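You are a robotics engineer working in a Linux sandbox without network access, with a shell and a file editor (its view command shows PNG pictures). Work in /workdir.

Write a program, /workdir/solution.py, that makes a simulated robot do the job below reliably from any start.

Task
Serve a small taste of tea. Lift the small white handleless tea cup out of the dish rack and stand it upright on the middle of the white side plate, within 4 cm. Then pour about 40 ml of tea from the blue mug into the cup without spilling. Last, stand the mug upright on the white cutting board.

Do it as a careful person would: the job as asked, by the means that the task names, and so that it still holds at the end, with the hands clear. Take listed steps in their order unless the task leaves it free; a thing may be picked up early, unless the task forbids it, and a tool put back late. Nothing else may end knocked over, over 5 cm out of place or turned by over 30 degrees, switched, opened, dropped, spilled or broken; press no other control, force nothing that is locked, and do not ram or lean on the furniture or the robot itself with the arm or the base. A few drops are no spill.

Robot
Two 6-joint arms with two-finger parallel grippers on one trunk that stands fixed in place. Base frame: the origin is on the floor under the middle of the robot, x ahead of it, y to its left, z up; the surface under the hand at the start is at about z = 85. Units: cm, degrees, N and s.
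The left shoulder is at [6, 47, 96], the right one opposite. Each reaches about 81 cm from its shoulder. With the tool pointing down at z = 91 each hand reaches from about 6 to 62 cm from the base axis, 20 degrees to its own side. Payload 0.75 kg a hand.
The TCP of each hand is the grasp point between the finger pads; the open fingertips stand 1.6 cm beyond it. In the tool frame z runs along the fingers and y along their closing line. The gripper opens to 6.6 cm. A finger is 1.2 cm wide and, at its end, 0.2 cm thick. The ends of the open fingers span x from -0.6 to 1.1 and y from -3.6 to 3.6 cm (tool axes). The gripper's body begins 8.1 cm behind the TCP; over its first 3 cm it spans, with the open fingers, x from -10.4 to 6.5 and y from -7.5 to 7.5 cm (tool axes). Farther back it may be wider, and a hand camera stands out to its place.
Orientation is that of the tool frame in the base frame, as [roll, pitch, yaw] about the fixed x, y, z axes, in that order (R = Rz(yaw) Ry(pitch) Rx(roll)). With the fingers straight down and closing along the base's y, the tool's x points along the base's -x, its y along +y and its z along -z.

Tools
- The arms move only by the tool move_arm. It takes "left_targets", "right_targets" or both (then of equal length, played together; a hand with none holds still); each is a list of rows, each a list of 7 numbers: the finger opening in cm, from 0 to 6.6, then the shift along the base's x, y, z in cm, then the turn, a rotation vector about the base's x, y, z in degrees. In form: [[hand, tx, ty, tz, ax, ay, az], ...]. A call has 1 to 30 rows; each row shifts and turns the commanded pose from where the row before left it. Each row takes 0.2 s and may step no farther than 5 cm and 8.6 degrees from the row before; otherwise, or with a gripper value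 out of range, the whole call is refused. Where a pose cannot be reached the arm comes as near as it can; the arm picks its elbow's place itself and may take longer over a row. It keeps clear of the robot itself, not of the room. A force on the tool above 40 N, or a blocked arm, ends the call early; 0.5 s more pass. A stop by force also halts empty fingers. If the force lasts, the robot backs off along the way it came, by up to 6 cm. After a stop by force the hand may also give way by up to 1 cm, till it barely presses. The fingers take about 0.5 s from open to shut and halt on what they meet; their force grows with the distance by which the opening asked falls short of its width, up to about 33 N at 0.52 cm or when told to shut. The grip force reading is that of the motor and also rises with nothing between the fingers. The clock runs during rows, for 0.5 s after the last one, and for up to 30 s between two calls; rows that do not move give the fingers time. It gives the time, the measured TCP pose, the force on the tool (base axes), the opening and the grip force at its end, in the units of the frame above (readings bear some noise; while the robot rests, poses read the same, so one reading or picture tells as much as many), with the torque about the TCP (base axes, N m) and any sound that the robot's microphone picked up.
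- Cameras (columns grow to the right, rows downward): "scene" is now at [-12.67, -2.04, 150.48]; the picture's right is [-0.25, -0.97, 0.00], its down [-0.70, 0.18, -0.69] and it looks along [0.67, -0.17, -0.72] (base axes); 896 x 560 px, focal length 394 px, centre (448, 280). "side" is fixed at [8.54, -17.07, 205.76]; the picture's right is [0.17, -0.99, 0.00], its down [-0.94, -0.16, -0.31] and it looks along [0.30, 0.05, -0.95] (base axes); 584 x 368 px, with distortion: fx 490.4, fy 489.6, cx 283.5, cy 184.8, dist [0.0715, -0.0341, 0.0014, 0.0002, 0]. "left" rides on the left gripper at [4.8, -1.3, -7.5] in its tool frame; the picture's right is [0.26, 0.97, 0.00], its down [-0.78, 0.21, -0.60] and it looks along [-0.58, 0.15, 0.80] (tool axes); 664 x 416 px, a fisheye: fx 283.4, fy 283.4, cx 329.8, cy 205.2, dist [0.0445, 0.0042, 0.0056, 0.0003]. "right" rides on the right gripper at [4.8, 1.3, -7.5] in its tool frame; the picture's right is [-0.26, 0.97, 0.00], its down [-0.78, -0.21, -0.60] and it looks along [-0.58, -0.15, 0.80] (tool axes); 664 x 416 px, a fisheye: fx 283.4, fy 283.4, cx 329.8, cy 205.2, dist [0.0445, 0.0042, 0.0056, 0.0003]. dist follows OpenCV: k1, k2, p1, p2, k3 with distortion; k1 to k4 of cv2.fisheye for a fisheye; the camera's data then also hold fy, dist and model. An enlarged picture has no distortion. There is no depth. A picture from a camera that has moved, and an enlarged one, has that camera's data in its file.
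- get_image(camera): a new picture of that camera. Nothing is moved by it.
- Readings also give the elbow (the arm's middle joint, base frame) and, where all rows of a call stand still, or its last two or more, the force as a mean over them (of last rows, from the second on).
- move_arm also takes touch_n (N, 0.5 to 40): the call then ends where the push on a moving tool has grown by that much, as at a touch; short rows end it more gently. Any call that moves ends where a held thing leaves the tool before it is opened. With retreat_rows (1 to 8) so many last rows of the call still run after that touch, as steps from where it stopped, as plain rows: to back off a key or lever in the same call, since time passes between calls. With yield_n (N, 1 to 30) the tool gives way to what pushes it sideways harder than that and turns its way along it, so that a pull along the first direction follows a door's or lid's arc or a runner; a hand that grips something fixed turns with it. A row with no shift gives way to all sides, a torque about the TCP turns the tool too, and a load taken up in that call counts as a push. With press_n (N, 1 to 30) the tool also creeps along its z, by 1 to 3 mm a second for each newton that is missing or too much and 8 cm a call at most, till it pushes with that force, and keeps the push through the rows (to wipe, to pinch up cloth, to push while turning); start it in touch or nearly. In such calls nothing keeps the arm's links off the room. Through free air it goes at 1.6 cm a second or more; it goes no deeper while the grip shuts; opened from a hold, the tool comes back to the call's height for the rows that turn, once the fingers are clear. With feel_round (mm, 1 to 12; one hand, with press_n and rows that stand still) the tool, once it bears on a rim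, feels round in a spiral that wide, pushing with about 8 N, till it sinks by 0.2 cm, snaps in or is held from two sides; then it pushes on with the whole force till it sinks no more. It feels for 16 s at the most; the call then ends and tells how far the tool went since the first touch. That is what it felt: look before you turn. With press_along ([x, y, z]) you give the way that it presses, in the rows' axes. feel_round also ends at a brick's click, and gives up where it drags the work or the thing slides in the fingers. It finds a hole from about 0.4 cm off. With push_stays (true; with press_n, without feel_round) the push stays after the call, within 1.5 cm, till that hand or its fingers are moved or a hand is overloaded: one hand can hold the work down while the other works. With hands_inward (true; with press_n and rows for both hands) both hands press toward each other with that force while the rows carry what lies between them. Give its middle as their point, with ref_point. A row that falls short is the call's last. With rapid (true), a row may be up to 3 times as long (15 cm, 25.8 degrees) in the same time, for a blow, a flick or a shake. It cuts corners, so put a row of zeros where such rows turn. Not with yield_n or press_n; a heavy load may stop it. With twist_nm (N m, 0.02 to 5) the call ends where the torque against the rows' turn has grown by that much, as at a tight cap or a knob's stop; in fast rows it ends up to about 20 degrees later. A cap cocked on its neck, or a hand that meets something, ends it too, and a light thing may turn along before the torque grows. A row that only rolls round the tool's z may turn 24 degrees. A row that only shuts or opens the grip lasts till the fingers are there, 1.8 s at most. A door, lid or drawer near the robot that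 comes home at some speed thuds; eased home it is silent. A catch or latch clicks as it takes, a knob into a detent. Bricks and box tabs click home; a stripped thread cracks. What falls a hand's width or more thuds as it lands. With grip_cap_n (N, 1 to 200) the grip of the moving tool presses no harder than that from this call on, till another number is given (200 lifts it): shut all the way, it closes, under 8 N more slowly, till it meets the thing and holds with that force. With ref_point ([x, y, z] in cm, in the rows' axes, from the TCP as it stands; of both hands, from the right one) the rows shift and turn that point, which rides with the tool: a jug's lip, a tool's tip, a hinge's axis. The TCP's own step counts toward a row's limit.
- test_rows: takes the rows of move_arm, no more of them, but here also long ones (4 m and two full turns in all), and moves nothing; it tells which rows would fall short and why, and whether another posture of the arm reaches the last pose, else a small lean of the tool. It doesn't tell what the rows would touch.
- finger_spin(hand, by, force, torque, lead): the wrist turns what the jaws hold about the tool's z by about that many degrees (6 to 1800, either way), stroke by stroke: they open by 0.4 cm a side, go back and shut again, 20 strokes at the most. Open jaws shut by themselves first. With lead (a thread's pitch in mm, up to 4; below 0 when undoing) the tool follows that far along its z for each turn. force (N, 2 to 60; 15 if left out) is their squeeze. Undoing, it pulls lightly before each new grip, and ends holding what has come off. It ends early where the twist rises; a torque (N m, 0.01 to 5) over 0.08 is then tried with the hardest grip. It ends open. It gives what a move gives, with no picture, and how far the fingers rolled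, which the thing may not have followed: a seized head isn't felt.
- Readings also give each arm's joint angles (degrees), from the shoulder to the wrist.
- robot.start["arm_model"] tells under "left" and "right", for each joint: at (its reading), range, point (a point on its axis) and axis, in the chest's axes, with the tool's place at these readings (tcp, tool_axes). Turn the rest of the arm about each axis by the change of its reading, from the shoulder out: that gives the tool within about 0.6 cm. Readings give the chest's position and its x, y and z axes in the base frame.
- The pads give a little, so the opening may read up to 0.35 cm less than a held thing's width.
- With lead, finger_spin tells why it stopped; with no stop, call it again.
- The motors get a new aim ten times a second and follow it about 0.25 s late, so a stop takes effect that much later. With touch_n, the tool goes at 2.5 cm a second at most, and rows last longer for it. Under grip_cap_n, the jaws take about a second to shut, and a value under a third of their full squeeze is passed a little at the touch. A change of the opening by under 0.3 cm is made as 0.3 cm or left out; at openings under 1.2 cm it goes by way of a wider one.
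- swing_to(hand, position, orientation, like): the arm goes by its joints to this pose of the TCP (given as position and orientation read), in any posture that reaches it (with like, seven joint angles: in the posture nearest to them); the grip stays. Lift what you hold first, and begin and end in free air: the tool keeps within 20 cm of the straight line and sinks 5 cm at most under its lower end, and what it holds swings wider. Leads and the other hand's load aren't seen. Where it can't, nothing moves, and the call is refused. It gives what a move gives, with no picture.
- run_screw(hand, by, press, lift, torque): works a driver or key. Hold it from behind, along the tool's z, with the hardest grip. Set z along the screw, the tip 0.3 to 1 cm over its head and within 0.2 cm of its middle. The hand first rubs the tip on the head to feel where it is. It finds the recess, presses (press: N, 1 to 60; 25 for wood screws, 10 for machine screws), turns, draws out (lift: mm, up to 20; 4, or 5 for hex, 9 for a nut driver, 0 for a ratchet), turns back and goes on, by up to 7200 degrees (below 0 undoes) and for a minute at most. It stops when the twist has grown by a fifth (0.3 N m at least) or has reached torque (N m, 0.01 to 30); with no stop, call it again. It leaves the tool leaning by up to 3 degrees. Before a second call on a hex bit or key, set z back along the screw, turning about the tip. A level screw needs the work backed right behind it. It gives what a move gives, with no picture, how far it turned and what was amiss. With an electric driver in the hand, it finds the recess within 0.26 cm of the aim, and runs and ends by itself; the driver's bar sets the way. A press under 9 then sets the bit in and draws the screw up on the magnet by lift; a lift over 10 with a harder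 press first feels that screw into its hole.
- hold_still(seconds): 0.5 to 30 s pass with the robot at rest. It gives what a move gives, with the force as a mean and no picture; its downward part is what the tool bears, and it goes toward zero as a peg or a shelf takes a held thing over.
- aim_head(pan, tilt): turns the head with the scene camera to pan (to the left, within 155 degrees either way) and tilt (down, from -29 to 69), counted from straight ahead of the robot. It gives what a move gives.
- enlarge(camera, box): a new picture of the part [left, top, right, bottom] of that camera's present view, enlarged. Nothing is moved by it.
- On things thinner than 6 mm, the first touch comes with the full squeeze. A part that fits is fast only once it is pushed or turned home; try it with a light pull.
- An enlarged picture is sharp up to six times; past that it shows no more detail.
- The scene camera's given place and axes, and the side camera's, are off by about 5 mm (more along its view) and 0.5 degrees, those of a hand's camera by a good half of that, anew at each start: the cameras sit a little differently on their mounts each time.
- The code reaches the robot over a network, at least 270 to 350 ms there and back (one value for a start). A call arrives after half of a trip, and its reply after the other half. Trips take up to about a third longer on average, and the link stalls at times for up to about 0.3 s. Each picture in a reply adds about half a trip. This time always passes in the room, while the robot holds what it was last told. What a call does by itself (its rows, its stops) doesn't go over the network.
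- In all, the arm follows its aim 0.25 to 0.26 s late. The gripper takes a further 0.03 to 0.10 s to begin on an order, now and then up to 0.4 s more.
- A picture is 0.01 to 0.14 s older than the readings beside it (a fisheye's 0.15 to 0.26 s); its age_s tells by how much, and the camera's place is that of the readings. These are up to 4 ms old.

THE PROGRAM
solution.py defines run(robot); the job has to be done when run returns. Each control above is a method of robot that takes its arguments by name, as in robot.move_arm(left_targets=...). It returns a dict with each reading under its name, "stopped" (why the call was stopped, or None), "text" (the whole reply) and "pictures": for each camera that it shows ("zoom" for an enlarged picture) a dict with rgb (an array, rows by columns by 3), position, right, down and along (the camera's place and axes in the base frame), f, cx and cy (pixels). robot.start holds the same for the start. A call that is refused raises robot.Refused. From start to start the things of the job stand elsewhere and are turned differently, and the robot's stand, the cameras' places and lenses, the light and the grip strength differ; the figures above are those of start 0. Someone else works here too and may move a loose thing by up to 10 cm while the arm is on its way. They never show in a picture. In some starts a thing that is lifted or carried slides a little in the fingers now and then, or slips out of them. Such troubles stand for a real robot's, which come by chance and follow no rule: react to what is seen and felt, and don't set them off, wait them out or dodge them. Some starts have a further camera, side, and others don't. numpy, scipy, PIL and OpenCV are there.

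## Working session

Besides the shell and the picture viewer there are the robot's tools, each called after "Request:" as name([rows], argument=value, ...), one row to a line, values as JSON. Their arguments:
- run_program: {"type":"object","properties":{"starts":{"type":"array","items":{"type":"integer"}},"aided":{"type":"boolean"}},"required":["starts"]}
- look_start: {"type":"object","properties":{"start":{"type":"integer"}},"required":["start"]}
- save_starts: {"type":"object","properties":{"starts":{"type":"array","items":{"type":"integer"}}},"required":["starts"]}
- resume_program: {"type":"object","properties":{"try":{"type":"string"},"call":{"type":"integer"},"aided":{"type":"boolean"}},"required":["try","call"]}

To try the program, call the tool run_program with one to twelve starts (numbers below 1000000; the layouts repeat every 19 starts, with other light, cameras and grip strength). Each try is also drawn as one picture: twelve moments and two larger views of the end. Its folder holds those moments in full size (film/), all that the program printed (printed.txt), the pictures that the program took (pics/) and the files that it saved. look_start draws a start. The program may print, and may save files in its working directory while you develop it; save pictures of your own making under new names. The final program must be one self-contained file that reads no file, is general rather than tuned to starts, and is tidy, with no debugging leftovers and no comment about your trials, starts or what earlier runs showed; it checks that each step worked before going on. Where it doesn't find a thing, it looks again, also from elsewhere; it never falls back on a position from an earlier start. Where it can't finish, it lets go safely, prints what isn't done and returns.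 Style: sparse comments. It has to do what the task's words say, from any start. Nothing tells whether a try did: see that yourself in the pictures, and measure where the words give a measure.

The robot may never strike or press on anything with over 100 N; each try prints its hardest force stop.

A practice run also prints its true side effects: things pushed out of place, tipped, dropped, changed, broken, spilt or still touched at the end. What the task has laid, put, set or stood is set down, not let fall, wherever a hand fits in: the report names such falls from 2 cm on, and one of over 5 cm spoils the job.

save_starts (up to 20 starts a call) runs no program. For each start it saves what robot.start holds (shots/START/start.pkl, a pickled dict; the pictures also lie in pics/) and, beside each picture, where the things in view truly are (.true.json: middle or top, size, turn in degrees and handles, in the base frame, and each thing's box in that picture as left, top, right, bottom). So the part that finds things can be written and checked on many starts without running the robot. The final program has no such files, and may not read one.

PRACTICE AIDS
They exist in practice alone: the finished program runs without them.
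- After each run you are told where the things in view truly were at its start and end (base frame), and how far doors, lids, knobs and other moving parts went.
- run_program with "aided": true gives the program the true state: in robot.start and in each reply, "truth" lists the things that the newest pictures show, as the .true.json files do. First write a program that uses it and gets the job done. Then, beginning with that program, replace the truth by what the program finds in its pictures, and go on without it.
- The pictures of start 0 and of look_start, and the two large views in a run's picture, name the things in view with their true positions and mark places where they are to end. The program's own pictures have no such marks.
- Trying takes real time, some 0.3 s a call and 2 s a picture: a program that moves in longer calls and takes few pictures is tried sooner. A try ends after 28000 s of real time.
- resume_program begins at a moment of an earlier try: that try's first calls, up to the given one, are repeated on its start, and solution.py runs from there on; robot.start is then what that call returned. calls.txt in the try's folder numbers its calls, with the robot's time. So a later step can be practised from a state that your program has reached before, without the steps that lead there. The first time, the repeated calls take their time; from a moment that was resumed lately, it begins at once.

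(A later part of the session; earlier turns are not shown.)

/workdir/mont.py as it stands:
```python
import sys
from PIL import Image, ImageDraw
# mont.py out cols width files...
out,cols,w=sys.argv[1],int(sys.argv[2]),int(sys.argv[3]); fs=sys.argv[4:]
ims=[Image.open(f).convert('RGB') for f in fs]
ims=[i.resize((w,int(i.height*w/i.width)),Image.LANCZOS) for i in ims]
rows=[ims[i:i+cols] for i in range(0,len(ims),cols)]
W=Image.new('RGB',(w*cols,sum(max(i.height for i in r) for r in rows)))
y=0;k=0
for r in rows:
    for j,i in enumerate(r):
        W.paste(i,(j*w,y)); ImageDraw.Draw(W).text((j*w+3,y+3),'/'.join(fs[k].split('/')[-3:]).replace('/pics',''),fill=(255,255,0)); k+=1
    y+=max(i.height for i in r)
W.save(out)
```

```bash
cd /workdir; cat src/e_job.py
```

```text
# ---------------------------------------------------------------- the job

CUP_GRIPS = [Grip(CUP, out, flip, CUP.pinch) for out in range(0, 360, 30) for flip in (-1, 1)]
MUG_GRIPS = [Grip(MUG, s * out, flip, MUG.pinch) for s in (-1, 1) for out in range(60, 180, 22) for flip in (-1, 1)]
POUR_GRIPS = [Grip(MUG, s * out, -1, MUG.pinch) for s in (-1, 1) for out in (60, 75, 90, 105, 120)]
HEAD_VIEWS = (-6, 45), (-25, 50), (15, 50)
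FINDERS = {'plate': find_plate, 'board': find_board, 'rack': find_rack}
DOWNWARD = rot_y(180)
ROUNDS = 18


class Job:
    def __init__(self, robot):
        self.robot = robot
        self.left, self.right = self.arms = Arm(robot, 'left'), Arm(robot, 'right')
        self.world = World()
        self.camera, self.view = None, None
        self.in_mug, self.in_cup = None, 0.0
        self.lag = 0.0  # degrees of tilt that a dose needs beyond the model's

    def planner(self, arm):
        return Planner(self.world, arm)

    # ---- looking

    def zoom(self, centre, radius):
        half = self.view['f'] * radius / norm(centre - self.view['position'])
        uv, size = project(self.view, centre), self.view['rgb'].shape[1::-1]
        box = np.r_[np.clip(uv - half, 0, np.subtract(size, 16)), np.clip(uv + half, 16, size)]
        return self.robot.enlarge(camera=self.camera, box=[int(v) for v in box])['pictures']['zoom']

    def examine(self, kind, guess, span, tilt=1):
        """Look closely for a standing vessel near guess and note it; gives the picture and the rim as fitted."""
        guess = np.r_[guess[:2], self.world.rim_height(kind, guess)]
        pic = self.zoom(guess - UP * (kind is MUG) * 2, kind.radius + 3 + span / 2)
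        rim, _, quality = fit_vessel(pic, kind, guess, UP, span, 1 if kind is MUG else 0.3, tilt)
        eye = pic['position']
        at = eye + (rim - eye) * (guess[2] - eye[2]) / (rim[2] - eye[2])
        log('   examine', kind.name, guess, rim, round(quality, 2)) #D
        unmoved = kind.name in self.world and apart(at, self.world[kind.name].at) < 0.4
        if quality < (0.2 if unmoved else 0.35):
            return None
        self.world[kind.name] = Place(at)
        return pic, rim

    def search_cup(self):
        """Look where the cup was last, then in the rack, then over the whole counter."""
        if 'cup' in self.world and (found := self.examine(CUP, self.world['cup'].at, 2.5)):
            return found
        areas = [(self.world['rack'].at + [8, 0, RACK_SHELF], (6, 17))]
        areas += [(np.array([38, y, COUNTER + 0.3]), (14, 17)) for y in (15, -15, -45)]
        for centre, span in areas:
            centre = centre + UP * CUP.height
            score, at, _ = search_outline(self.zoom(centre, 22), centre, span, [circles(CUP.edges)], 0.1, 0.12, 0.15)
            log('   cup search', round(score, 2), at) #D
            if score > 0.3 and (found := self.examine(CUP, at, 1.2)):
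                return found
        return None

    def locate_cup(self):
        found = self.search_cup()
        if found and self.in_cup:
            tea, seen = read_tea(found[0], CUP, found[1])
            log('   cup holds', round(tea, 1), seen) #D
            self.in_cup = tea if seen else min(self.in_cup, tea)
        return bool(found)

    def locate_mug(self):
        score, place = find_mug(self.view)
        found = score > 0.4 and (self.examine(MUG, place.at, 1.5) or self.examine(MUG, place.at, 2.5, 12))
        if found:
            self.world['mug'].yaw = find_handle(*found)
            tea, seen = read_tea(found[0], MUG, found[1])
            self.in_mug = tea if seen else self.in_mug
            log('   mug', self.world['mug'], 'tea', round(tea, 1), seen) #D
        return bool(found)

    def locate(self, name):
        if name not in FINDERS:
            return self.world.knows(FINDERS) and (self.locate_mug() if name == 'mug' else self.locate_cup())
        score, place = FINDERS[name](self.view)
        log('  ', name, round(score, 2), place) #D
        if score > 0.5:
            self.world[name] = place
        return score > 0.5

    def seek(self, names, camera='scene'):
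        """Update these things from a new picture; gives those that don't show."""
        self.camera, self.view = camera, self.robot.get_image(camera=camera)['pictures'][camera]
        if camera == 'scene':
            self.world['eye'] = Place(np.array(self.view['position'], float))
        return [name for name in names if not self.locate(name)]

    def survey(self):
        """Find everything with the head's camera; seek what it misses from other angles, then from the hands."""
        for arm in self.arms:
            self.park(arm)
        missing = THINGS
        for pan, tilt in HEAD_VIEWS:
            if missing:
                self.robot.aim_head(pan=pan, tilt=tilt)
                missing = self.seek(missing)
        for arm in self.arms:
            if missing:
                arm.go([(arm.shoulder + [18, -30 * arm.hand, 22], DOWNWARD)], 3.5, 4)
                missing = self.seek(missing, arm.side)
                self.park(arm)
        if missing:
            raise Setback('not found: ' + ', '.join(missing))

    def sight(self, arm, kind, tolerance):
        """Find the vessel with the hand's camera and correct the arm's frame by it; gives its place and axis."""
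        place = self.world[kind.name]
        for back in (0, 3):
            if back:
                arm.go([(arm.position + back * level(arm.shoulder - arm.position), arm.axes)], 1, 1)
            rim, normal, quality = fit_standing(arm.picture(), kind, place.at + arm.offset, tolerance + 0.4)
            log('   sight', kind.name, rim - place.at, normal * 57.3, round(quality, 2)) #D
            if quality > 0.5 and angle_between(normal, UP) < 18:
                break
        else:
            raise Setback(f'the {kind.name} is not where it was')
        rim = arm.position + align(normal, UP) @ (rim - arm.position)
        before, arm.offset = arm.offset, rim - place.at
        log('   offset', arm.offset) #D
        if apart(before, arm.offset) > tolerance:
            arm.offset = (before + arm.offset) / 2
            raise Setback(f'the {kind.name} has shifted')
        return shifted_by(place, arm.offset), tuple(normal)

    def check_held(self, arm):
        """See that the vessel is still in the fingers; where its rim shows, note any slide and give the fit."""
        grip = arm.holds
        if arm.gap < 0.1:
            arm.holds = None
            raise Setback(f'the {grip.kind.name} is not in the hand')
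        if grip.lean:  # the camera has no view of the rim
            return None
        pic, rim, normal = arm.picture(), arm.position + arm.axes @ grip.rim, arm.axes @ grip.axes[2]
        fits = [fit_vessel(pic, grip.kind, rim - normal * slide, normal, 1.2, 1, 6) for slide in (0, 1.2, 2.4, 3.6)]
        seen, seen_normal, quality = max(fits, key=lambda fit: fit[2] - 0.04 * norm(fit[0] - rim))
        log('   held', (seen - rim) @ arm.axes, seen_normal @ arm.axes * 57.3, [round(f[2], 2) for f in fits], arm.gap, 'depth', round(grip.depth + (seen - rim) @ normal, 2)) #D
        if quality < 0.22:
            return None
        arm.holds = replace(grip, depth=grip.depth + (seen - rim) @ normal)
        return pic, seen, seen_normal

    # ---- moving

    def park(self, arm):
        home = arm.shoulder + [19, 1.5 * arm.hand, 16]
        if norm(arm.position - home) < 5:
            return
        if not self.world.knows():
            arm.go([(home, DOWNWARD)], 3.5, 4)
            return
        if arm.position[0] > self.world['rack'].at[0]:
            clear = np.r_[arm.position[:2], COUNTER + RACK_RAIL + 6]
            arm.go([(clear, arm.axes), (clear - [10, 0, 0], arm.axes)], 1, 2, limit=Arm.REACH)
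        here, back = arm.position, level(home - arm.position)
        ways = [[(here + UP * max(0, COUNTER + z - here[2]) + back * d, arm.axes), (home, DOWNWARD)]
                for z, d in ((18, 3), (22, 6), (18, 0), (14, 6))]
        arm.run(self.planner(arm).roomiest(ways, 3.5), 4)

    def convey(self, arm, qs, tolerance):
        """Carry in short stretches, so that a vessel that has dropped in the fingers is not dragged along."""
        grip = arm.holds
        if not qs:
            raise Setback(f'no way to carry the {grip.kind.name}')
        path = [position + axes @ grip.rim for position, axes in map(arm.forward, qs)]
        marks = np.cumsum(norm(np.diff(path, axis=0), axis=1)) // 4.5
        *stretches, last = np.split(np.array(qs), np.flatnonzero(np.diff(marks)) + 2)
        for stretch in stretches:
            arm.follow(stretch)
            if self.check_held(arm) and arm.holds.depth < grip.depth - 1.3:
                raise Setback(f'the {grip.kind.name} has slid in the fingers')
        arm.run(last, tolerance)

    def reach(self, arm, pose, lead):
        """Bring the open hand to the pose by way of a point lead away from it."""
        position, axes = pose
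        back = level(arm.shoulder - position)
        ways = [[(position + lead + back * d + UP * h, axes), pose] for d, h in ((0, 0), (6, 2), (14, 4))]
        arm.opening = 6.6
        arm.run(self.planner(arm).roomiest(ways, 3), 0.8)

    def clasp(self, arm, grip, place, lead):
        """Close on the vessel's wall; gives the vessel's place as the hand then has it."""
        position, axes = grip.upright(place)
        arm.opening = grip.opening
        arm.go([(position + lead, axes)], 1.2, 0.25, limit=Arm.REACH - 0.8)
        miss = arm.run(arm.route([(position, axes)], 0.7, limit=Arm.REACH), 0.3, corrections=1)
        if -2.2 < miss[2] < -1.1:  # astride the wall, but a finger rests on something beside it
            arm.set_fingers(1.8)
            miss = arm.run(arm.route([(position, axes)], 0.7, limit=Arm.REACH), 0.3, corrections=1)
        if miss[2] > -1.5:
            arm.set_fingers(0)
            log('   gap', arm.gap, arm.position - position) #D
            if 0.1 < arm.gap < 1.8:
                arm.holds = grip
                return shifted_by(place, arm.position - position)
            arm.set_fingers(grip.opening)
        arm.go([(position + lead, axes)], 1, 1, limit=Arm.REACH)
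        raise Setback(f'the fingers missed the wall of the {grip.kind.name}')

    def take(self, arm, grip):
        place = shifted_by(self.world[grip.kind.name], arm.offset)
        self.reach(arm, grip.upright(place, grip.depth + 4.3), UP * 4)
        place = self.clasp(arm, grip, self.sight(arm, grip.kind, 2.6)[0], UP * (grip.depth + 2.7))
        arm.go([grip.upright(place, LIFT)], 0.6, 0.5, grip.rim)
        truth(self, 'taken') #D
        if not (self.check_held(arm) or grip.lean) or arm.holds.depth < grip.depth - 1.2:
            self.stand(arm, place)
            raise Setback(f'the {grip.kind.name} has slid in the fingers')

    def take_from_rack(self, arm):
        """Reach in at a slant between the tiers, pinch the cup's side and draw it out over the rail."""
        slant, inward = 42, heading(0)

        def slanted(place, up):
            for lean in range(42, 59):
                grip = Grip(CUP, slant + 90, 1, np.interp(lean, (42, 58), (1.3, 0.7)), lean, up)
                if arm.stretch(*grip.upright(place)) < Arm.REACH:
                    return grip
            raise Setback('the cup is too deep in the rack')

        def lookout(place, up=Grip.up):
            return place.at + UP * 4.5 - heading(slant) * 4, slanted(place, up).axes

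        def raised(back, height, tip):
            """The held cup this far back from its place and above it, its rim tipped toward the robot."""
            turn = rot_y(-tip * (82 - grip.lean) / 40)
            foot = place.at - heading(slant) * 0.9 - inward * back + UP * (height - CUP.height)
            return grip.pose(foot + turn @ UP * CUP.height, turn)
        self.reach(arm, lookout(shifted_by(self.world['cup'], arm.offset)), UP * 2 - inward * 10)
        arm.go([lookout(*self.sight(arm, CUP, 4))], 1.2, 0.5)
        place, up = self.sight(arm, CUP, 2)
        grip = slanted(place, up)
        place = self.clasp(arm, grip, place, UP * 3.8 - heading(slant) * 1.2)
        # Tipping takes the top of the hand out from under the upper tier, so the cup can pass well over the rail.
        out = self.world['cup'].at[0] - self.world['rack'].at[0] + CUP.radius + 2
        for stage in ([(0, 2, 0), (0, 5, 0)], [(-1, 8, 24), (1, 11.3, 24)], [(out / 2, 11.5, 20), (out, 11, 0)]):
            arm.go([raised(*step) for step in stage], 0.6, 0.6, grip.foot, Arm.REACH - 0.6)
            truth(self, 'lifted') #D
            self.check_held(arm)
        swing = max(0, 29 - 37 * arm.gap)  # the narrower the fingers close, the nearer the cup hangs to their line
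        arm.holds = replace(grip, lean=grip.lean - swing, depth=grip.depth - swing / 20)

    def goals(self, arm, kind, final):
        """Where this arm may stand the vessel, as (cost, place): its final place, or one for the other arm."""
        if not final:
            return self.planner(self.left).handovers(MUG, (-105, -90, -75, 75, 90, 105), arm)
        other = self.planner(self.right if arm is self.left else self.left)
        support = self.world['plate' if kind is CUP else 'board'].at
        at = np.r_[support[:2], self.world.rim_height(kind, support)]
        if kind is CUP:  # the pouring hand needs room in front of the rack
            at[0] -= np.clip(at[0] + 12.5 - self.world['rack'].at[0], 0, 1.3)
        short, yaws = level(arm.shoulder - at), range(0, 360, 10 if kind is CUP else 30)
        options = [(2 * d, Place(at + short * d, yaw)) for d in (0, 1) for yaw in yaws]
        if kind is CUP:
            return options + [(cost, replace(place, yaw=yaw)) for cost, place in other.handovers(CUP, (0,), arm)[:60]
                              for yaw in range(0, 360, 15)]
        return options + other.handovers(MUG, (-150, -110, -70, 70, 110, 150, 180), arm)

    def put(self, arm, final=True):
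        """Carry the vessel to its goal, see that nothing has moved meanwhile, and set it down."""
        kind = arm.holds.kind
        for _ in range(4):
            _, goal, qs = self.planner(arm).carry(arm.holds, self.goals(arm, kind, final), arm.joints)
            log('carry', arm.holds, round(_, 1), goal) #D
            self.convey(arm, qs, 1)
            before = {name: self.world[name].at for name in ('plate', 'board')}
            self.seek(before)
            if all(apart(at, self.world[name].at) < 1.5 for name, at in before.items()):
                break
        self.check_held(arm)
        truth(self, 'over') #D
        self.stand(arm, shifted_by(goal, arm.offset))

    def stand(self, arm, place):
        """Lower the vessel by touch onto this place in the arm's frame, and leave it."""
        arm.lower(arm.holds.upright(place))
        grip, arm.holds = arm.holds, None
        self.world[grip.kind.name] = shifted_by(place, -arm.offset)
        arm.set_fingers(grip.opening)
        back = level(arm.axes[:, 2]) * -1.5 if grip.lean else 0
        arm.go([(arm.position + UP * (grip.depth + 4.5) + back, arm.axes)], 1, 1.5)

    def transfer(self, kind, grips, final=True):
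        """Move a free-standing vessel with the arm that does it best; a slanted hand reaches farther."""
        for choice in (grips, [replace(grip, depth=2.2, lean=25) for grip in grips]):
            plans = []
            for arm in self.arms:
                planner, goals = self.planner(arm), self.goals(arm, kind, final)
                plans.append((*planner.pinch(kind, choice, lambda grip, q: planner.carry(grip, goals, q)), arm))
            _, grip, arm = min(plans, key=lambda plan: plan[0])
            log('transfer', [(round(float(p[0]), 1), p[1]) for p in plans]) #D
            if grip:
                self.take(arm, grip)
                return self.put(arm, final)
        raise Setback(f'no way to move the {kind.name}')

    # ---- pouring

    def measure_lip(self, arm):
        """The mug's lip relative to the cup's rim, and its tilt, from the head's camera and the hand's."""
        if not self.examine(CUP, self.world['cup'].at, 2):
            raise Setback('the cup is not where it was')
        held = self.check_held(arm)
        if not held or arm.holds.depth < 0.7:
            raise Setback('the mug has slid in the fingers')
        cup, (hand_pic, rim, normal) = self.world['cup'].at, held
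        # Estimates of the mug's rim minus the cup's, each with its weights
        estimates = [(rim - arm.offset - cup, np.eye(3))]

        def fused():
            return np.linalg.solve(sum(w for _, w in estimates), sum(w @ d for d, w in estimates))
        pic = self.zoom(cup + UP * 4, 9)
        fits = [fit_vessel(pic, MUG, cup + fused(), rot_z(turn) @ normal, 2.8, 1, 5) for turn in (0, -4, 4)]
        seen, seen_normal, quality = max(fits, key=lambda fit: fit[2])
        log('   by arm', fused(), 'by head', seen - cup, 'tilt', round(angle_between(seen_normal, UP), 1), 'hand', round(angle_between(normal, UP), 1), [round(f[2], 2) for f in fits]) #D
        if quality > 0.35:
            view = unit(seen - pic['position'])
            estimates.append((seen - cup, 25 * np.eye(3) - 24.5 * np.outer(view, view)))
            normal = seen_normal
        raised = rim - UP * 0.8
        below, _, quality = fit_rim(hand_pic, whiteness(hand_pic), raised - fused(), UP, CUP.edges[1:], 1.6, 1.5, 4)
        log('   fused', fused(), 'by hand cam', raised - below, round(quality, 2)) #D
        if quality > 0.25 and norm(raised - below - fused()) < 2.2:
            estimates.append((raised - below, np.diag([4.0, 4.0, 1.0])))
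        downhill = unit(normal * normal[2] - UP)
        return fused() + downhill * (MUG.radius - 0.1), angle_between(normal, UP)

    def line_up(self, arm, cup, azimuth):
        """Bring the lip over the cup; gives the cup's place in the arm's frame and the mug's tilt as seen."""
        for _ in range(5):
            arm.go([arm.holds.pouring(cup, azimuth, READY_TILT)], 0.8, 0.3, arm.holds.rim)
            lip, tilt = self.measure_lip(arm)
            cup = arm.position + arm.axes @ arm.holds.lip - lip
            miss = UP * lip_height(READY_TILT) - lip
            log('lip miss', miss, 'tilt', round(tilt, 1)) #D
            if norm(miss[:2]) < 0.5 and -0.7 < miss[2] < 0.4:
                return cup, tilt
        raise Setback('the lip would not line up with the cup')

    def dose(self, arm, cup, azimuth, tilt):
        """Pour once, at first well short of the serving, and learn from what arrives."""
        before = self.in_cup
        wanted = np.clip(0.78 * (SERVING - before), 6, 0.6 * SERVING)
        peak = dose_peak(self.in_mug, wanted) + self.lag
        self.in_cup += wanted
        tilts = READY_TILT, *dose_tilts(READY_TILT, peak - tilt + READY_TILT)
        arm.trace([arm.holds.pouring(cup, azimuth, t) for t in tilts])
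        arm.send([np.zeros(6)] * 12)
        if not self.locate_cup():
            raise Setback('the cup is out of sight')
        poured = max(self.in_cup - before, 0.5)
        log('DOSE tea', round(self.in_mug, 1), 'wanted', round(wanted, 1), 'peak', round(peak, 1), 'tilt', round(tilt, 1), 'poured', round(poured, 1), 'total', round(self.in_cup, 1), 'lag', round(peak - dose_peak(self.in_mug, poured), 1)) #D
        self.lag = peak - dose_peak(self.in_mug, poured) - 0.3
        self.in_mug -= poured

    def pour(self, arm, grip):
        self.take(arm, grip)
        planner = self.planner(arm)
        _, azimuth, qs = planner.approach(arm.holds, arm.joints)
        self.convey(arm, qs, 0.6)
        before = self.world['cup'].at
        if 'cup' in self.seek(('plate', 'cup')) or apart(before, self.world['cup'].at) > 2 or self.cup_miss() > 3.5:
            raise Setback('the cup is not where it was')
        self.check_held(arm)
        cup = self.world['cup'].at + arm.offset + UP * 0.8
        try:
            for _ in range(5):
                cup, tilt = self.line_up(arm, cup, azimuth)
                self.dose(arm, cup, azimuth, tilt)
                if self.served():
                    break
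        finally:
            if grip := arm.holds:
                ways = [[planner.standoff(grip, azimuth), behind] for behind in planner.behind(grip, azimuth)]
                arm.run(planner.roomiest(ways, 1.2, grip), 1)
        self.check_held(arm)
        self.put(arm, self.served())

    # ---- order of work

    def cup_miss(self):
        return apart(self.world['cup'].at, self.world['plate'].at)

    def served(self):
        return self.in_cup > SERVING - 4

    def remaining(self):
        known = self.world.knows()
        steps = (('the cup on the middle of the plate', known and self.cup_miss() < (3.3 if self.in_cup else 2.7)),
                 ('the tea in the cup', self.served()),
                 ('the mug on the board', known and self.world.on_board(self.world['mug'].at, MUG.radius + 1.5)))
        return [step for step, done in steps if not done]

    def advance(self):
        step = self.remaining()[0]
        log('STEP', step) #D
        if 'plate' in step and self.world.in_rack(self.world['cup'].at):
            self.take_from_rack(self.right)
            self.put(self.right)
        elif 'plate' in step:
            self.transfer(CUP, CUP_GRIPS)
        elif 'tea' in step:
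            planner = self.planner(self.left)
            _, grip = planner.pinch(MUG, POUR_GRIPS, planner.approach)
            log('pour plan', round(_, 1), grip) #D
            if grip and self.in_mug:
                self.pour(self.left, grip)
            else:
                self.transfer(MUG, MUG_GRIPS, final=False)
        else:
            self.transfer(MUG, MUG_GRIPS)

    def beneath(self, arm):
        """The place right below the held vessel, in the arm's frame."""
        grip = arm.holds
        rim, turn = arm.position + arm.axes @ grip.rim, arm.axes @ grip.axes.T
        height = self.world.rim_height(grip.kind, rim - arm.offset) + arm.offset[2]
        return Place(np.r_[rim[:2], height], bearing(align(turn[:, 2], UP) @ turn[:, 0]))

    def let_go(self, arm):
        """Stand what the arm holds right below; where that is unsafe, try to carry it to its goal first."""
        try:
            self.check_held(arm)
            if not self.planner(arm).may_stand(arm.holds, self.beneath(arm)):
                self.put(arm, arm.holds.kind is CUP or self.served())
        except Setback as setback:
            print('Setback:', setback)
            log('SETBACK in let_go', setback) #D
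        if grip := arm.holds:
            below, rim = self.beneath(arm), arm.position + arm.axes @ grip.rim
            arm.go([grip.upright(below, rim[2] - below.at[2])], 1, 1, grip.rim, Arm.REACH)
            self.stand(arm, below)


def run(robot):
    job, sure = Job(robot), False
    for rounds_left in range(ROUNDS, -1, -1):
        try:
            for arm in job.arms:
                if arm.holds:
                    job.let_go(arm)
            job.survey()
            sure = not (rounds_left and job.remaining())
            if sure:
                break
            job.advance()
        except (Setback, robot.Refused) as setback:
            print('Setback:', setback)
            log('SETBACK', setback) #D
    if job.remaining():
        print('Not done:', ', '.join(job.remaining()))
    elif sure:
        print(f'Done: about {job.in_cup:.0f} ml in the cup.')
    else:
        print('Not done: the last check of the cup and the mug')
```

```bash
cd /workdir; P=runs/052_start1049/pics; python3 mont.py /tmp/m.png 3 1500 $P/032_scene.png $P/076_scene.png $P/077_zoom.png $P/081_left.png $P/088_left.png $P/091_left.png $P/092_left.png $P/117_scene.png $P/078_zoom.png
```

```text
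(no output)
```

View /tmp/m.png

```text
read_image /tmp/m.png failed: ret.returncode=1, ret.stderr=b'convert: the picture is 4500x2815 pixels; each side may be at most 4096\n'
```

```bash
cd /workdir; cat src/c_arm.py src/d_plan.py
```

```text
# ---------------------------------------------------------------- arms

class Arm:
    # Shoulder to wrist; near full stretch the joints' friction reads as a large force.
    REACH, COMFORT = 58.0, 56.8

    def __init__(self, robot, side):
        self.robot, self.side, self.reading = robot, side, robot.start
        model = robot.start['arm_model'][side]
        points, turn = np.array(model['point']), np.sign(model['axis'][0][2])
        self.signs = np.array([turn, 1, 1, turn, 1, turn])
        self.limits = np.delete(model['range'], 2, 0)
        self.shoulder = points[1] + robot.start['chest position']
        self.lengths = [norm(b - a) for a, b in
                        ((points[1], points[3]), (points[3], points[5]), (points[5], np.array(model['tcp'])))]
        upper = points[3] - points[1]
        self.bend = np.degrees(np.arctan2(upper @ heading(turn * model['at'][0]), upper[2])) - model['at'][1]
        self.hand = 1 if side == 'left' else -1
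        self.opening, self.holds = 6.6, None
        self.offset = np.zeros(3)  # this arm's frame minus the head camera's
        self.leaning = np.zeros(6)  # which way each joint last moved against its friction

    @property
    def joints(self):
        return np.delete(self.reading[self.side + '_joint angles'], 2) * self.signs

    @property
    def position(self):
        return np.array(self.reading[self.side + '_position'], float)

    @property
    def axes(self):
        return Rotation.from_euler('xyz', self.reading[self.side + '_orientation'], degrees=True).as_matrix()

    @property
    def gap(self):
        return self.reading[self.side + '_opening']

    def forward(self, q):
        base = rot_z(q[0])
        fore = base @ rot_y(q[1] + q[2])
        axes = fore @ rot_z(q[3]) @ rot_y(q[4]) @ rot_z(q[5])
        links = np.c_[(base @ rot_y(q[1] + self.bend))[:, 2], fore[:, 2], axes[:, 2]]
        return self.shoulder + links @ self.lengths, axes

    def stretch(self, position, axes):
        return norm(position - self.lengths[2] * axes[:, 2] - self.shoulder)

    def inverse(self, position, axes, near=np.array([0, 0, 0, 0, 45.0, 0])):
        a, b, c = self.lengths
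        wrist = position - c * axes[:, 2] - self.shoulder
        cosine = (wrist @ wrist - a * a - b * b) / (2 * a * b)
        if cosine > 1:
            return None
        elbow = np.arccos(cosine)
        lean = np.arctan2(norm(wrist[:2]), wrist[2]) - np.arctan2(b * np.sin(elbow), a + b * cosine)
        q1, q2, q3 = bearing(wrist), np.degrees(lean) - self.bend, np.degrees(elbow) + self.bend
        m = (rot_z(q1) @ rot_y(q2 + q3)).T @ axes
        q4, q5, q6 = bearing(m[:, 2]), np.degrees(np.arccos(np.clip(m[2, 2], -1, 1))), bearing([-m[2, 0], m[2, 1]])
        ways = near + wrap(np.array([[q1, q2, q3, q4, q5, q6], [q1, q2, q3, q4 + 180, -q5, q6 + 180]]) - near)
        q = ways[np.abs(ways - near).sum(1).argmin()]
        return q if np.all((q > self.limits[:, 0] + 3) & (q < self.limits[:, 1] - 3)) else None

    def ease(self, position, axes, pivot, limit):
        """Tip the hand about a point of it toward the shoulder, as far as needed to stay in reach."""
        centre = position + axes @ pivot
        wrist, home = position - self.lengths[2] * axes[:, 2] - centre, self.shoulder - centre
        cosine = (wrist @ wrist + home @ home - limit ** 2) / (2 * norm(wrist) * norm(home))
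        excess = angle_between(wrist, home) - np.degrees(np.arccos(np.clip(cosine, -1, 1)))
        if excess <= 0:
            return position, axes
        tip = rotation(unit(np.cross(wrist, home)) * min(excess, 25))
        return centre + tip @ (position - centre), tip @ axes

    def leg(self, q, start, end, pivot, pace, limit, long_way):
        change = end[1] @ start[1].T
        twist = bearing([change[0, 0] + change[1, 1], change[1, 0] - change[0, 1]])
        swing = rotvec(change @ rot_z(-twist))
        twist -= long_way * np.copysign(360, twist)
        a, b = (position + axes @ pivot for position, axes in (start, end))
        count = int(max(norm(b - a) / pace, np.hypot(twist, norm(swing)) / (2 + 1.6 * pace))) + 1
        qs, spare = [q], max(0, self.stretch(*self.forward(q)) - limit)
        for t in np.arange(1, count + 1) / count:
            axes = rotation(swing * t) @ rot_z(twist * t) @ start[1]
            q = self.inverse(*self.ease(a + (b - a) * t - axes @ pivot, axes, pivot, limit + spare * (1 - t)), q)
            if q is None or np.abs(q - qs[-1]).max() > 30:
                return None
            qs.append(q)
        return qs[1:]

    def route(self, poses, pace, pivot=np.zeros(3), q=None, limit=COMFORT):
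        """Joint angles along straight lines through the poses, pace cm apart; None if the arm can't follow."""
        qs = [self.joints if q is None else q]
        for start, end in zip([self.forward(qs[0]), *poses], poses):
            leg = (self.leg(qs[-1], start, end, pivot, pace, limit, False)
                   or self.leg(qs[-1], start, end, pivot, pace, limit, True))
            if not leg:
                return None
            qs += leg
        return qs[1:]

    def send(self, rows):
        rows = [[self.opening, *map(float, row)] for row in rows]
        for i in range(0, len(rows), 30):
            self.reading = self.robot.move_arm(**{self.side + '_targets': rows[i:i + 30]})
            if why := self.reading['stopped']:
                self.leaning[:] = 0
                log('STOP', why, self.position, round(self.stretch(self.position, self.axes), 1)) #D
                raise (Overload if 'force' in why else Setback)(f'the {self.side} arm {why}')

    def trace(self, poses):
        """Shift the command by the steps between these poses."""
        rows = []
        for (p0, r0), (p1, r1) in zip(poses, poses[1:]):
            row = np.r_[p1 - p0, rotvec(r1 @ r0.T)]
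            count = int(max(norm(row[:3]) / 4.9, norm(row[3:]) / 8.5)) + 1
            rows += [row / count] * count
        self.send(rows + [np.zeros(6)])

    def command(self, q):
        """The pose to ask for so that the joints, with their sag and friction, rest at q."""
        out = abs(self.lengths[:2] @ np.sin(np.radians([q[1] + self.bend, q[1] + q[2]]))) / 60
        friction = np.array([0.15, 0.25 + 1.05 * out, 0.4, 0.15, 0.2, 0.15])
        return self.forward(q + friction * self.leaning - out * np.array([0, 1.2, 1.2, 0, 0, 0]))

    def drive(self, qs, slowness):
        last, anchor = self.joints, self.joints
        poses = [self.command(last)]
        for goal in qs:
            elbow_step = np.interp(self.stretch(*self.forward(goal)), (50, 58), (8, 2))
            for q in np.linspace(last, goal, slowness * (int(abs(goal[2] - last[2]) / elbow_step) + 1) + 1)[1:]:
                moved = np.abs(q - anchor) > 0.13
                self.leaning[moved], anchor[moved] = np.sign(q - anchor)[moved], q[moved]
                poses.append(self.command(q))
            last = goal
        self.trace(poses)

    def follow(self, qs):
        for slowness in (1, 2, 3, 3):
            try:
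                return self.drive(qs, slowness)
            except Overload:
                if self.stretch(self.position, self.axes) < 55:
                    raise
                qs = qs[np.abs(qs - self.joints).max(1).argmin():]
        raise Setback(f'the {self.side} arm is blocked')

    def run(self, qs, tolerance, corrections=3):
        """Follow a route and correct the end; gives by how much it is still missed."""
        if qs is None:
            raise Setback(f'a pose is out of reach for the {self.side} arm')
        self.follow(qs)
        goal, strain = self.forward(qs[-1])[0], np.zeros(3)
        for _ in range(corrections):
            before = goal - self.position
            if norm(before) < tolerance:
                break
            self.follow(qs[-1:])
            after = goal - self.position
            strain = (strain + after) * (norm(after - before) < 0.3 * norm(before))
        if norm(strain) > 1:
            self.send([np.r_[-strain / 3, 0, 0, 0]] * 3)
        log(self.side, 'at', self.position, 'miss', goal - self.position, 'corr', _, 'q', self.joints.round().astype(int), 'gap', self.gap, 't', self.reading['time']) #D
        return goal - self.position

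    def go(self, poses, pace, tolerance, pivot=np.zeros(3), limit=COMFORT):
        return self.run(self.route(poses, pace, pivot, limit=limit), tolerance)

    def set_fingers(self, opening):
        self.opening = opening
        self.send([np.zeros(6)] * 3)
        self.leaning[:] = 0

    def lower(self, pose):
        """Sink to the pose and a little past it, or until the hand lags its command; then take that push off."""
        (x, y, z), axes = pose
        step, lag = 0.38, 0.0
        with suppress(Overload):
            while (height := self.position[2]) > z - 1.5 and lag < np.interp(height - z, (0.5, 1.5), (0.55, 0.9)):
                self.follow(self.route([(np.array([x, y, height - step]), axes)], 1, limit=self.REACH) or [self.joints])
                sunk = height - self.position[2]
                lag = max(0.0, lag + step - 0.1 - sunk * 1.3)
                log('   sunk', round(sunk, 2), self.position) #D
        log('   touched', self.position - pose[0]) #D
        self.send([[0, 0, 0.4, 0, 0, 0]] * 2)

    def picture(self):
        return self.robot.get_image(camera=self.side)['pictures'][self.side]


@dataclass(frozen=True)
class Grip:
    """A pinch on a vessel's wall, at the angle out from its handle and at depth below its rim."""
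    kind: Kind
    out: float
    flip: int
    depth: float
    lean: float = 0.0
    up: tuple = (0, 0, 1)  # the true vertical as the arm's readings have it

    @property
    def axes(self):
        y = heading(self.out) * self.flip
        return align(UP, self.up) @ np.c_[np.cross(UP, y), y, -UP] @ rot_y(-self.lean)

    @property
    def point(self):
        slant = min(self.lean / 42, 1)  # slanted pads lie on a chord of the wall
        radius = (self.kind.radius + self.kind.inner - 0.1) / 2 - 0.75 * slant ** 2
        return heading(self.out) * radius + heading(self.out - 90 * self.flip) * 0.4 * slant - UP * self.depth

    @property
    def rim(self):
        """The middle of the rim in the tool frame."""
        return -self.point @ self.axes

    @property
    def foot(self):
        return self.rim - self.axes[2] * self.kind.height

    @property
    def lip(self):
        return self.rim - heading(self.out) @ self.axes * (self.kind.radius - 0.1)

    @property
    def opening(self):
        return 2.9 if self.lean or self.kind is MUG else 2.6

    def pose(self, rim, turn):
        return rim + turn @ self.point, turn @ self.axes

    def upright(self, place, raised=0.0):
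        return self.pose(place.at + UP * raised, rot_z(place.yaw))

    def tilted(self, lip, azimuth, tilt):
        """Tipped toward azimuth with the pinch on top and the lowest point of the rim at lip."""
        turn = rot_z(azimuth) @ rot_y(tilt)
        return self.pose(lip - turn[:, 0] * (self.kind.radius - 0.1), turn @ rot_z(180 - self.out))

    def pouring(self, cup, azimuth, tilt):
        return self.tilted(cup + UP * lip_height(tilt), azimuth, tilt)


# ---------------------------------------------------------------- planning

def hand_balls(arm, opening):
    """The gripper as balls (x, y, z, radius) in the tool frame."""
    fingers = [[0.2, s * (opening / 2 + out), z, r] for s in (-1, 1)
               for out, z, r in ((0.1, 1, 0.6), (0.4, -1, 0.8), (0.9, -3.5, 1.3), (1.4, -6, 1.8))]
    rail = [[x, y, -9.8, 1.7] for x in (-1.5, 1.5) for y in (-6, -3, 0, 3, 6)]
    camera = [[4.8, -1.3 * arm.hand, -9, 2.2]]
    bracket = [[-5, 0, -11.5, 2], [-7.5, 0, -11.5, 2], [-10, 0, -11.5, 2.5]]
    return np.array(fingers + rail + camera + bracket + [[0, 0, -14, 4], [0, 0, -19, 4.5]])


def vessel_balls(kind):
    """A vessel as balls about the middle of its rim."""
    drops = np.linspace(0.6, kind.height - 0.6, 3)
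    points = np.vstack([ring(-UP * drop, UP, kind.radius - 0.6, 10) for drop in drops])
    points = np.vstack([points, HANDLE]) if kind is MUG else points
    return np.c_[points, np.full(len(points), 0.6)]


def placed(balls, position, axes):
    return np.c_[position + balls[:, :3] @ axes.T, balls[:, 3]]


def beyond(excess):
    """Distance from a solid, given how far a point exceeds each of its bounds."""
    return norm(np.maximum(excess, 0), axis=0) + np.minimum(np.max(excess, 0), 0)


class World(dict):
    """The places of the plate, board, rack, cup and mug in the head camera's frame."""

    def knows(self, names=THINGS):
        return all(name in self for name in names)

    def clearance(self, balls, skip=()):
        p = balls[:, :3]
        z = p[:, 2] - COUNTER
        board = np.abs((p - self['board'].at) @ rot_z(self['board'].yaw))[:, :2] - BOARD_HALF
        x, y = (p - self['rack'].at).T[:2]
        deep, wide = np.abs(x - RACK_DEPTH / 2) - RACK_DEPTH / 2, np.abs(y) - RACK_HALF
        handle = self['mug'].at + HANDLE @ rot_z(self['mug'].yaw).T
        solids = [('counter', z),
                  ('plate', beyond([apart(p, self['plate'].at) - PLATE_RADIUS, z - PLATE_RIM])),
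                  ('board', beyond([*board.T, z - BOARD_THICK])),
                  ('rack', beyond([deep, wide, z - RACK_RAIL])),
                  ('rack', beyond([deep, wide, RACK_TIER - z])),
                  ('rack', beyond([deep, np.abs(wide + 1.3) - 1.3])),
                  ('mug', norm(p[:, None] - handle, axis=2).min(1) - 0.8)]
        solids += [(k.name, beyond([apart(p, self[k.name].at) - k.radius, p[:, 2] - self[k.name].at[2]]))
                   for k in (CUP, MUG)]
        return min((distance - balls[:, 3]).min() for name, distance in solids if name not in skip)

    def in_rack(self, at):
        x, y = (at - self['rack'].at)[:2]
        return 0 < x < RACK_DEPTH and abs(y) < RACK_HALF

    def on_board(self, at, margin):
        return bool(np.all(np.abs((at - self['board'].at) @ rot_z(self['board'].yaw))[:2] < BOARD_HALF - margin))

    def room_for(self, kind, place):
        """The free room around a vessel that stands here, on the bare counter or wholly on the board."""
        skip = kind.name, 'counter', *['board'] * self.on_board(place.at, kind.radius + 0.5)
        return self.clearance(placed(vessel_balls(kind), place.at, rot_z(place.yaw)), skip)

    def rim_height(self, kind, at):
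        if self.in_rack(at):
            return COUNTER + RACK_SHELF + kind.height
        if apart(at, self['plate'].at) < PLATE_RADIUS:
            return COUNTER + PLATE_WELL + kind.height
        return COUNTER + BOARD_THICK * self.on_board(at, 0) + kind.height


def shifted_by(place, offset):
    return replace(place, at=place.at + offset)


class Planner:
    """Chooses grips, places and routes for one arm. Plans are tuples that begin with their cost."""
    DETOUR = 20

    def __init__(self, world, arm):
        self.world, self.arm = world, arm

    def strain(self, pose, grip):
        """The cost of gripping in this pose; infinite where it can't be done."""
        stretch = self.arm.stretch(*pose)
        q = self.arm.inverse(*pose) if stretch < Arm.REACH else None
        if q is None:
            return np.inf
        hand = placed(hand_balls(self.arm, grip.opening), pose[0] - self.arm.offset, pose[1])
        room = self.world.clearance(hand, (grip.kind.name, 'counter', 'plate'))
        excess = np.maximum([(stretch - 54) / 2, (abs(q[5]) - 100) / 35, abs(q[3]) / 80, (4 - room) / 1.5], 0)
        return excess @ excess if room > 1 else np.inf

    def room(self, qs, opening, grip=None, skip=()):
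        """The least clearance of the hand and of what it holds along a route, once under way."""
        if not qs:
            return -np.inf
        balls = hand_balls(self.arm, opening)
        if grip:
            balls, skip = np.vstack([balls, placed(vessel_balls(grip.kind), grip.rim, grip.axes.T)]), (grip.kind.name,)
        poses = map(self.arm.forward, qs[1:] or qs)
        return self.world.clearance(np.vstack([placed(balls, p - self.arm.offset, r) for p, r in poses]), skip)

    def roomiest(self, options, pace, grip=None):
        """Of several lists of poses, the first route with ample room, else the one with the most."""
        routes = [self.arm.route(poses, pace, grip.rim if grip else np.zeros(3)) for poses in options]
        return max(routes, key=lambda qs: min(self.room(qs, self.arm.opening, grip), 3))

    def handovers(self, kind, turns, giver):
        """Free places on the counter from which this arm can take the vessel, as (cost, place)."""
        options = []
        xs = COUNTER_FRONT + kind.radius + 1 - giver.offset[0] + np.r_[0, 1, 2:18:2]
        for at in grid(xs, np.arange(-13, 20.0), COUNTER + kind.height).reshape(-1, 3):
            out = bearing(self.arm.shoulder - at)
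            for turn in turns:
                place, grip = Place(at, out - turn), Grip(kind, turn, -1, kind.pinch)
                pose = grip.upright(shifted_by(place, self.arm.offset))
                if self.arm.stretch(*pose) > Arm.REACH - 0.7:
                    continue
                room = self.world.room_for(kind, place)
                if room > 1.2:
                    cost = max(0, 4 - room) ** 2 + abs(at[0] - xs[1]) / 5 + abs(at[1]) / 6
                    options.append((self.DETOUR + self.strain(pose, grip) + cost, place))
        return sorted(options, key=lambda option: option[0])[:240]

    def may_stand(self, grip, place):
        """Whether the held vessel may be left at this place in the arm's frame."""
        seen = shifted_by(place, -self.arm.offset)
        return (seen.at[0] > COUNTER_FRONT + grip.kind.radius and self.world.room_for(grip.kind, seen) > 1
                and self.strain(grip.upright(place), grip) < np.inf)

    def carry(self, grip, goals, q):
        """(cost, goal, route) from the joint angles q to above the best of the goals."""
        start, ends = self.arm.forward(q), []
        rim = start[0] + start[1] @ grip.rim
        for cost, goal in goals:
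            pose = grip.upright(shifted_by(goal, self.arm.offset))
            cost += self.strain(pose, grip)
            if cost < np.inf:
                ends.append((cost + abs(self.arm.inverse(*pose)[5] - q[5]) / 120, goal))
        floor = COUNTER + self.arm.offset[2] + grip.kind.height
        needed = np.clip(self.room([q], 1, grip) - 0.4, 0.2, 1.2)  # less where it begins in a tight spot
        for cost, goal in sorted(ends, key=lambda end: end[0])[:12]:
            there = shifted_by(goal, self.arm.offset)
            for height in (LIFT, 6.5, 12):
                rise = max(0, floor + height - rim[2])
                poses = [(start[0] + UP * rise, start[1]), grip.upright(there, height)]
                qs = self.arm.route(poses, 1.6, grip.rim, q)
                down = qs and self.arm.route([grip.upright(there)], 1, grip.rim, qs[-1], Arm.REACH)
                if down and self.room(qs, 1, grip) > needed:
                    return cost + height / 4, goal, qs
        return np.inf, None, None

    def approach(self, grip, q):
        """(cost, azimuth, route) from the joint angles q to a tilted pose short of the cup."""
        cup = self.world['cup'].at + self.arm.offset
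        side_on = bearing(self.world['eye'].at - cup) % 360 - 85
        best = np.inf, None, None
        for aside in (0, -8, 8, -16, 16):
            azimuth = side_on + aside
            tilting = [grip.pouring(cup + UP, azimuth, tilt) for tilt in (READY_TILT, 75, 90)]
            for index, behind in enumerate(self.behind(grip, azimuth)):
                cost = abs(aside) / 8 + index / 4
                qs = cost < best[0] and self.arm.route([behind, self.standoff(grip, azimuth)], 1.6, grip.rim, q)
                tipping = qs and self.arm.route(tilting, 0.6, grip.rim, qs[-1])
                if tipping and np.abs(np.diff(tipping, axis=0)).max() < 12:  # clear of the wrist's dead point
                    room = min(self.room(qs, 1, grip), self.room(tipping, 1, skip=('cup', 'mug')) + 0.8)
                    cost += max(0, 3 - room) * 2
                    if room > 1.2 and cost < best[0]:
                        best = cost, azimuth, qs
        return best

    def behind(self, grip, azimuth):
        """Poses beside the cup in which the mug can turn between carrying and pouring."""
        cup = self.world['cup'].at + self.arm.offset
        return [grip.tilted(cup - heading(azimuth + turn) * 8 + UP * height, azimuth, 22)
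                for turn in (-25, -50, 0, -75) for height in (6, 8)]

    def standoff(self, grip, azimuth):
        lip = self.world['cup'].at + self.arm.offset - heading(azimuth - 50) * 2.5 + UP * 6
        return grip.tilted(lip, azimuth, 52)

    def pinch(self, kind, grips, onward):
        """(cost, grip) for taking a free-standing vessel so that the plan onward(grip, q) is cheapest."""
        place, best = shifted_by(self.world[kind.name], self.arm.offset), (np.inf, None)
        costs = [self.strain(grip.upright(place), grip) for grip in grips]
        for cost, grip in sorted(zip(costs, grips), key=lambda pair: pair[0]):
            if cost < best[0]:
                lift = self.arm.route([grip.upright(place, LIFT)], 4, grip.rim, self.arm.inverse(*grip.upright(place)))
                cost += onward(grip, lift[-1])[0] if lift else np.inf
                best = min(best, (cost, grip), key=lambda plan: plan[0])
        return best
```

```bash
cd /workdir; P=runs/052_start1049/pics; python3 mont.py /tmp/m.png 3 620 $P/032_scene.png $P/076_scene.png $P/077_zoom.png $P/081_left.png $P/088_left.png $P/091_left.png $P/092_left.png $P/117_scene.png $P/078_zoom.png
```

```text
(no output)
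```

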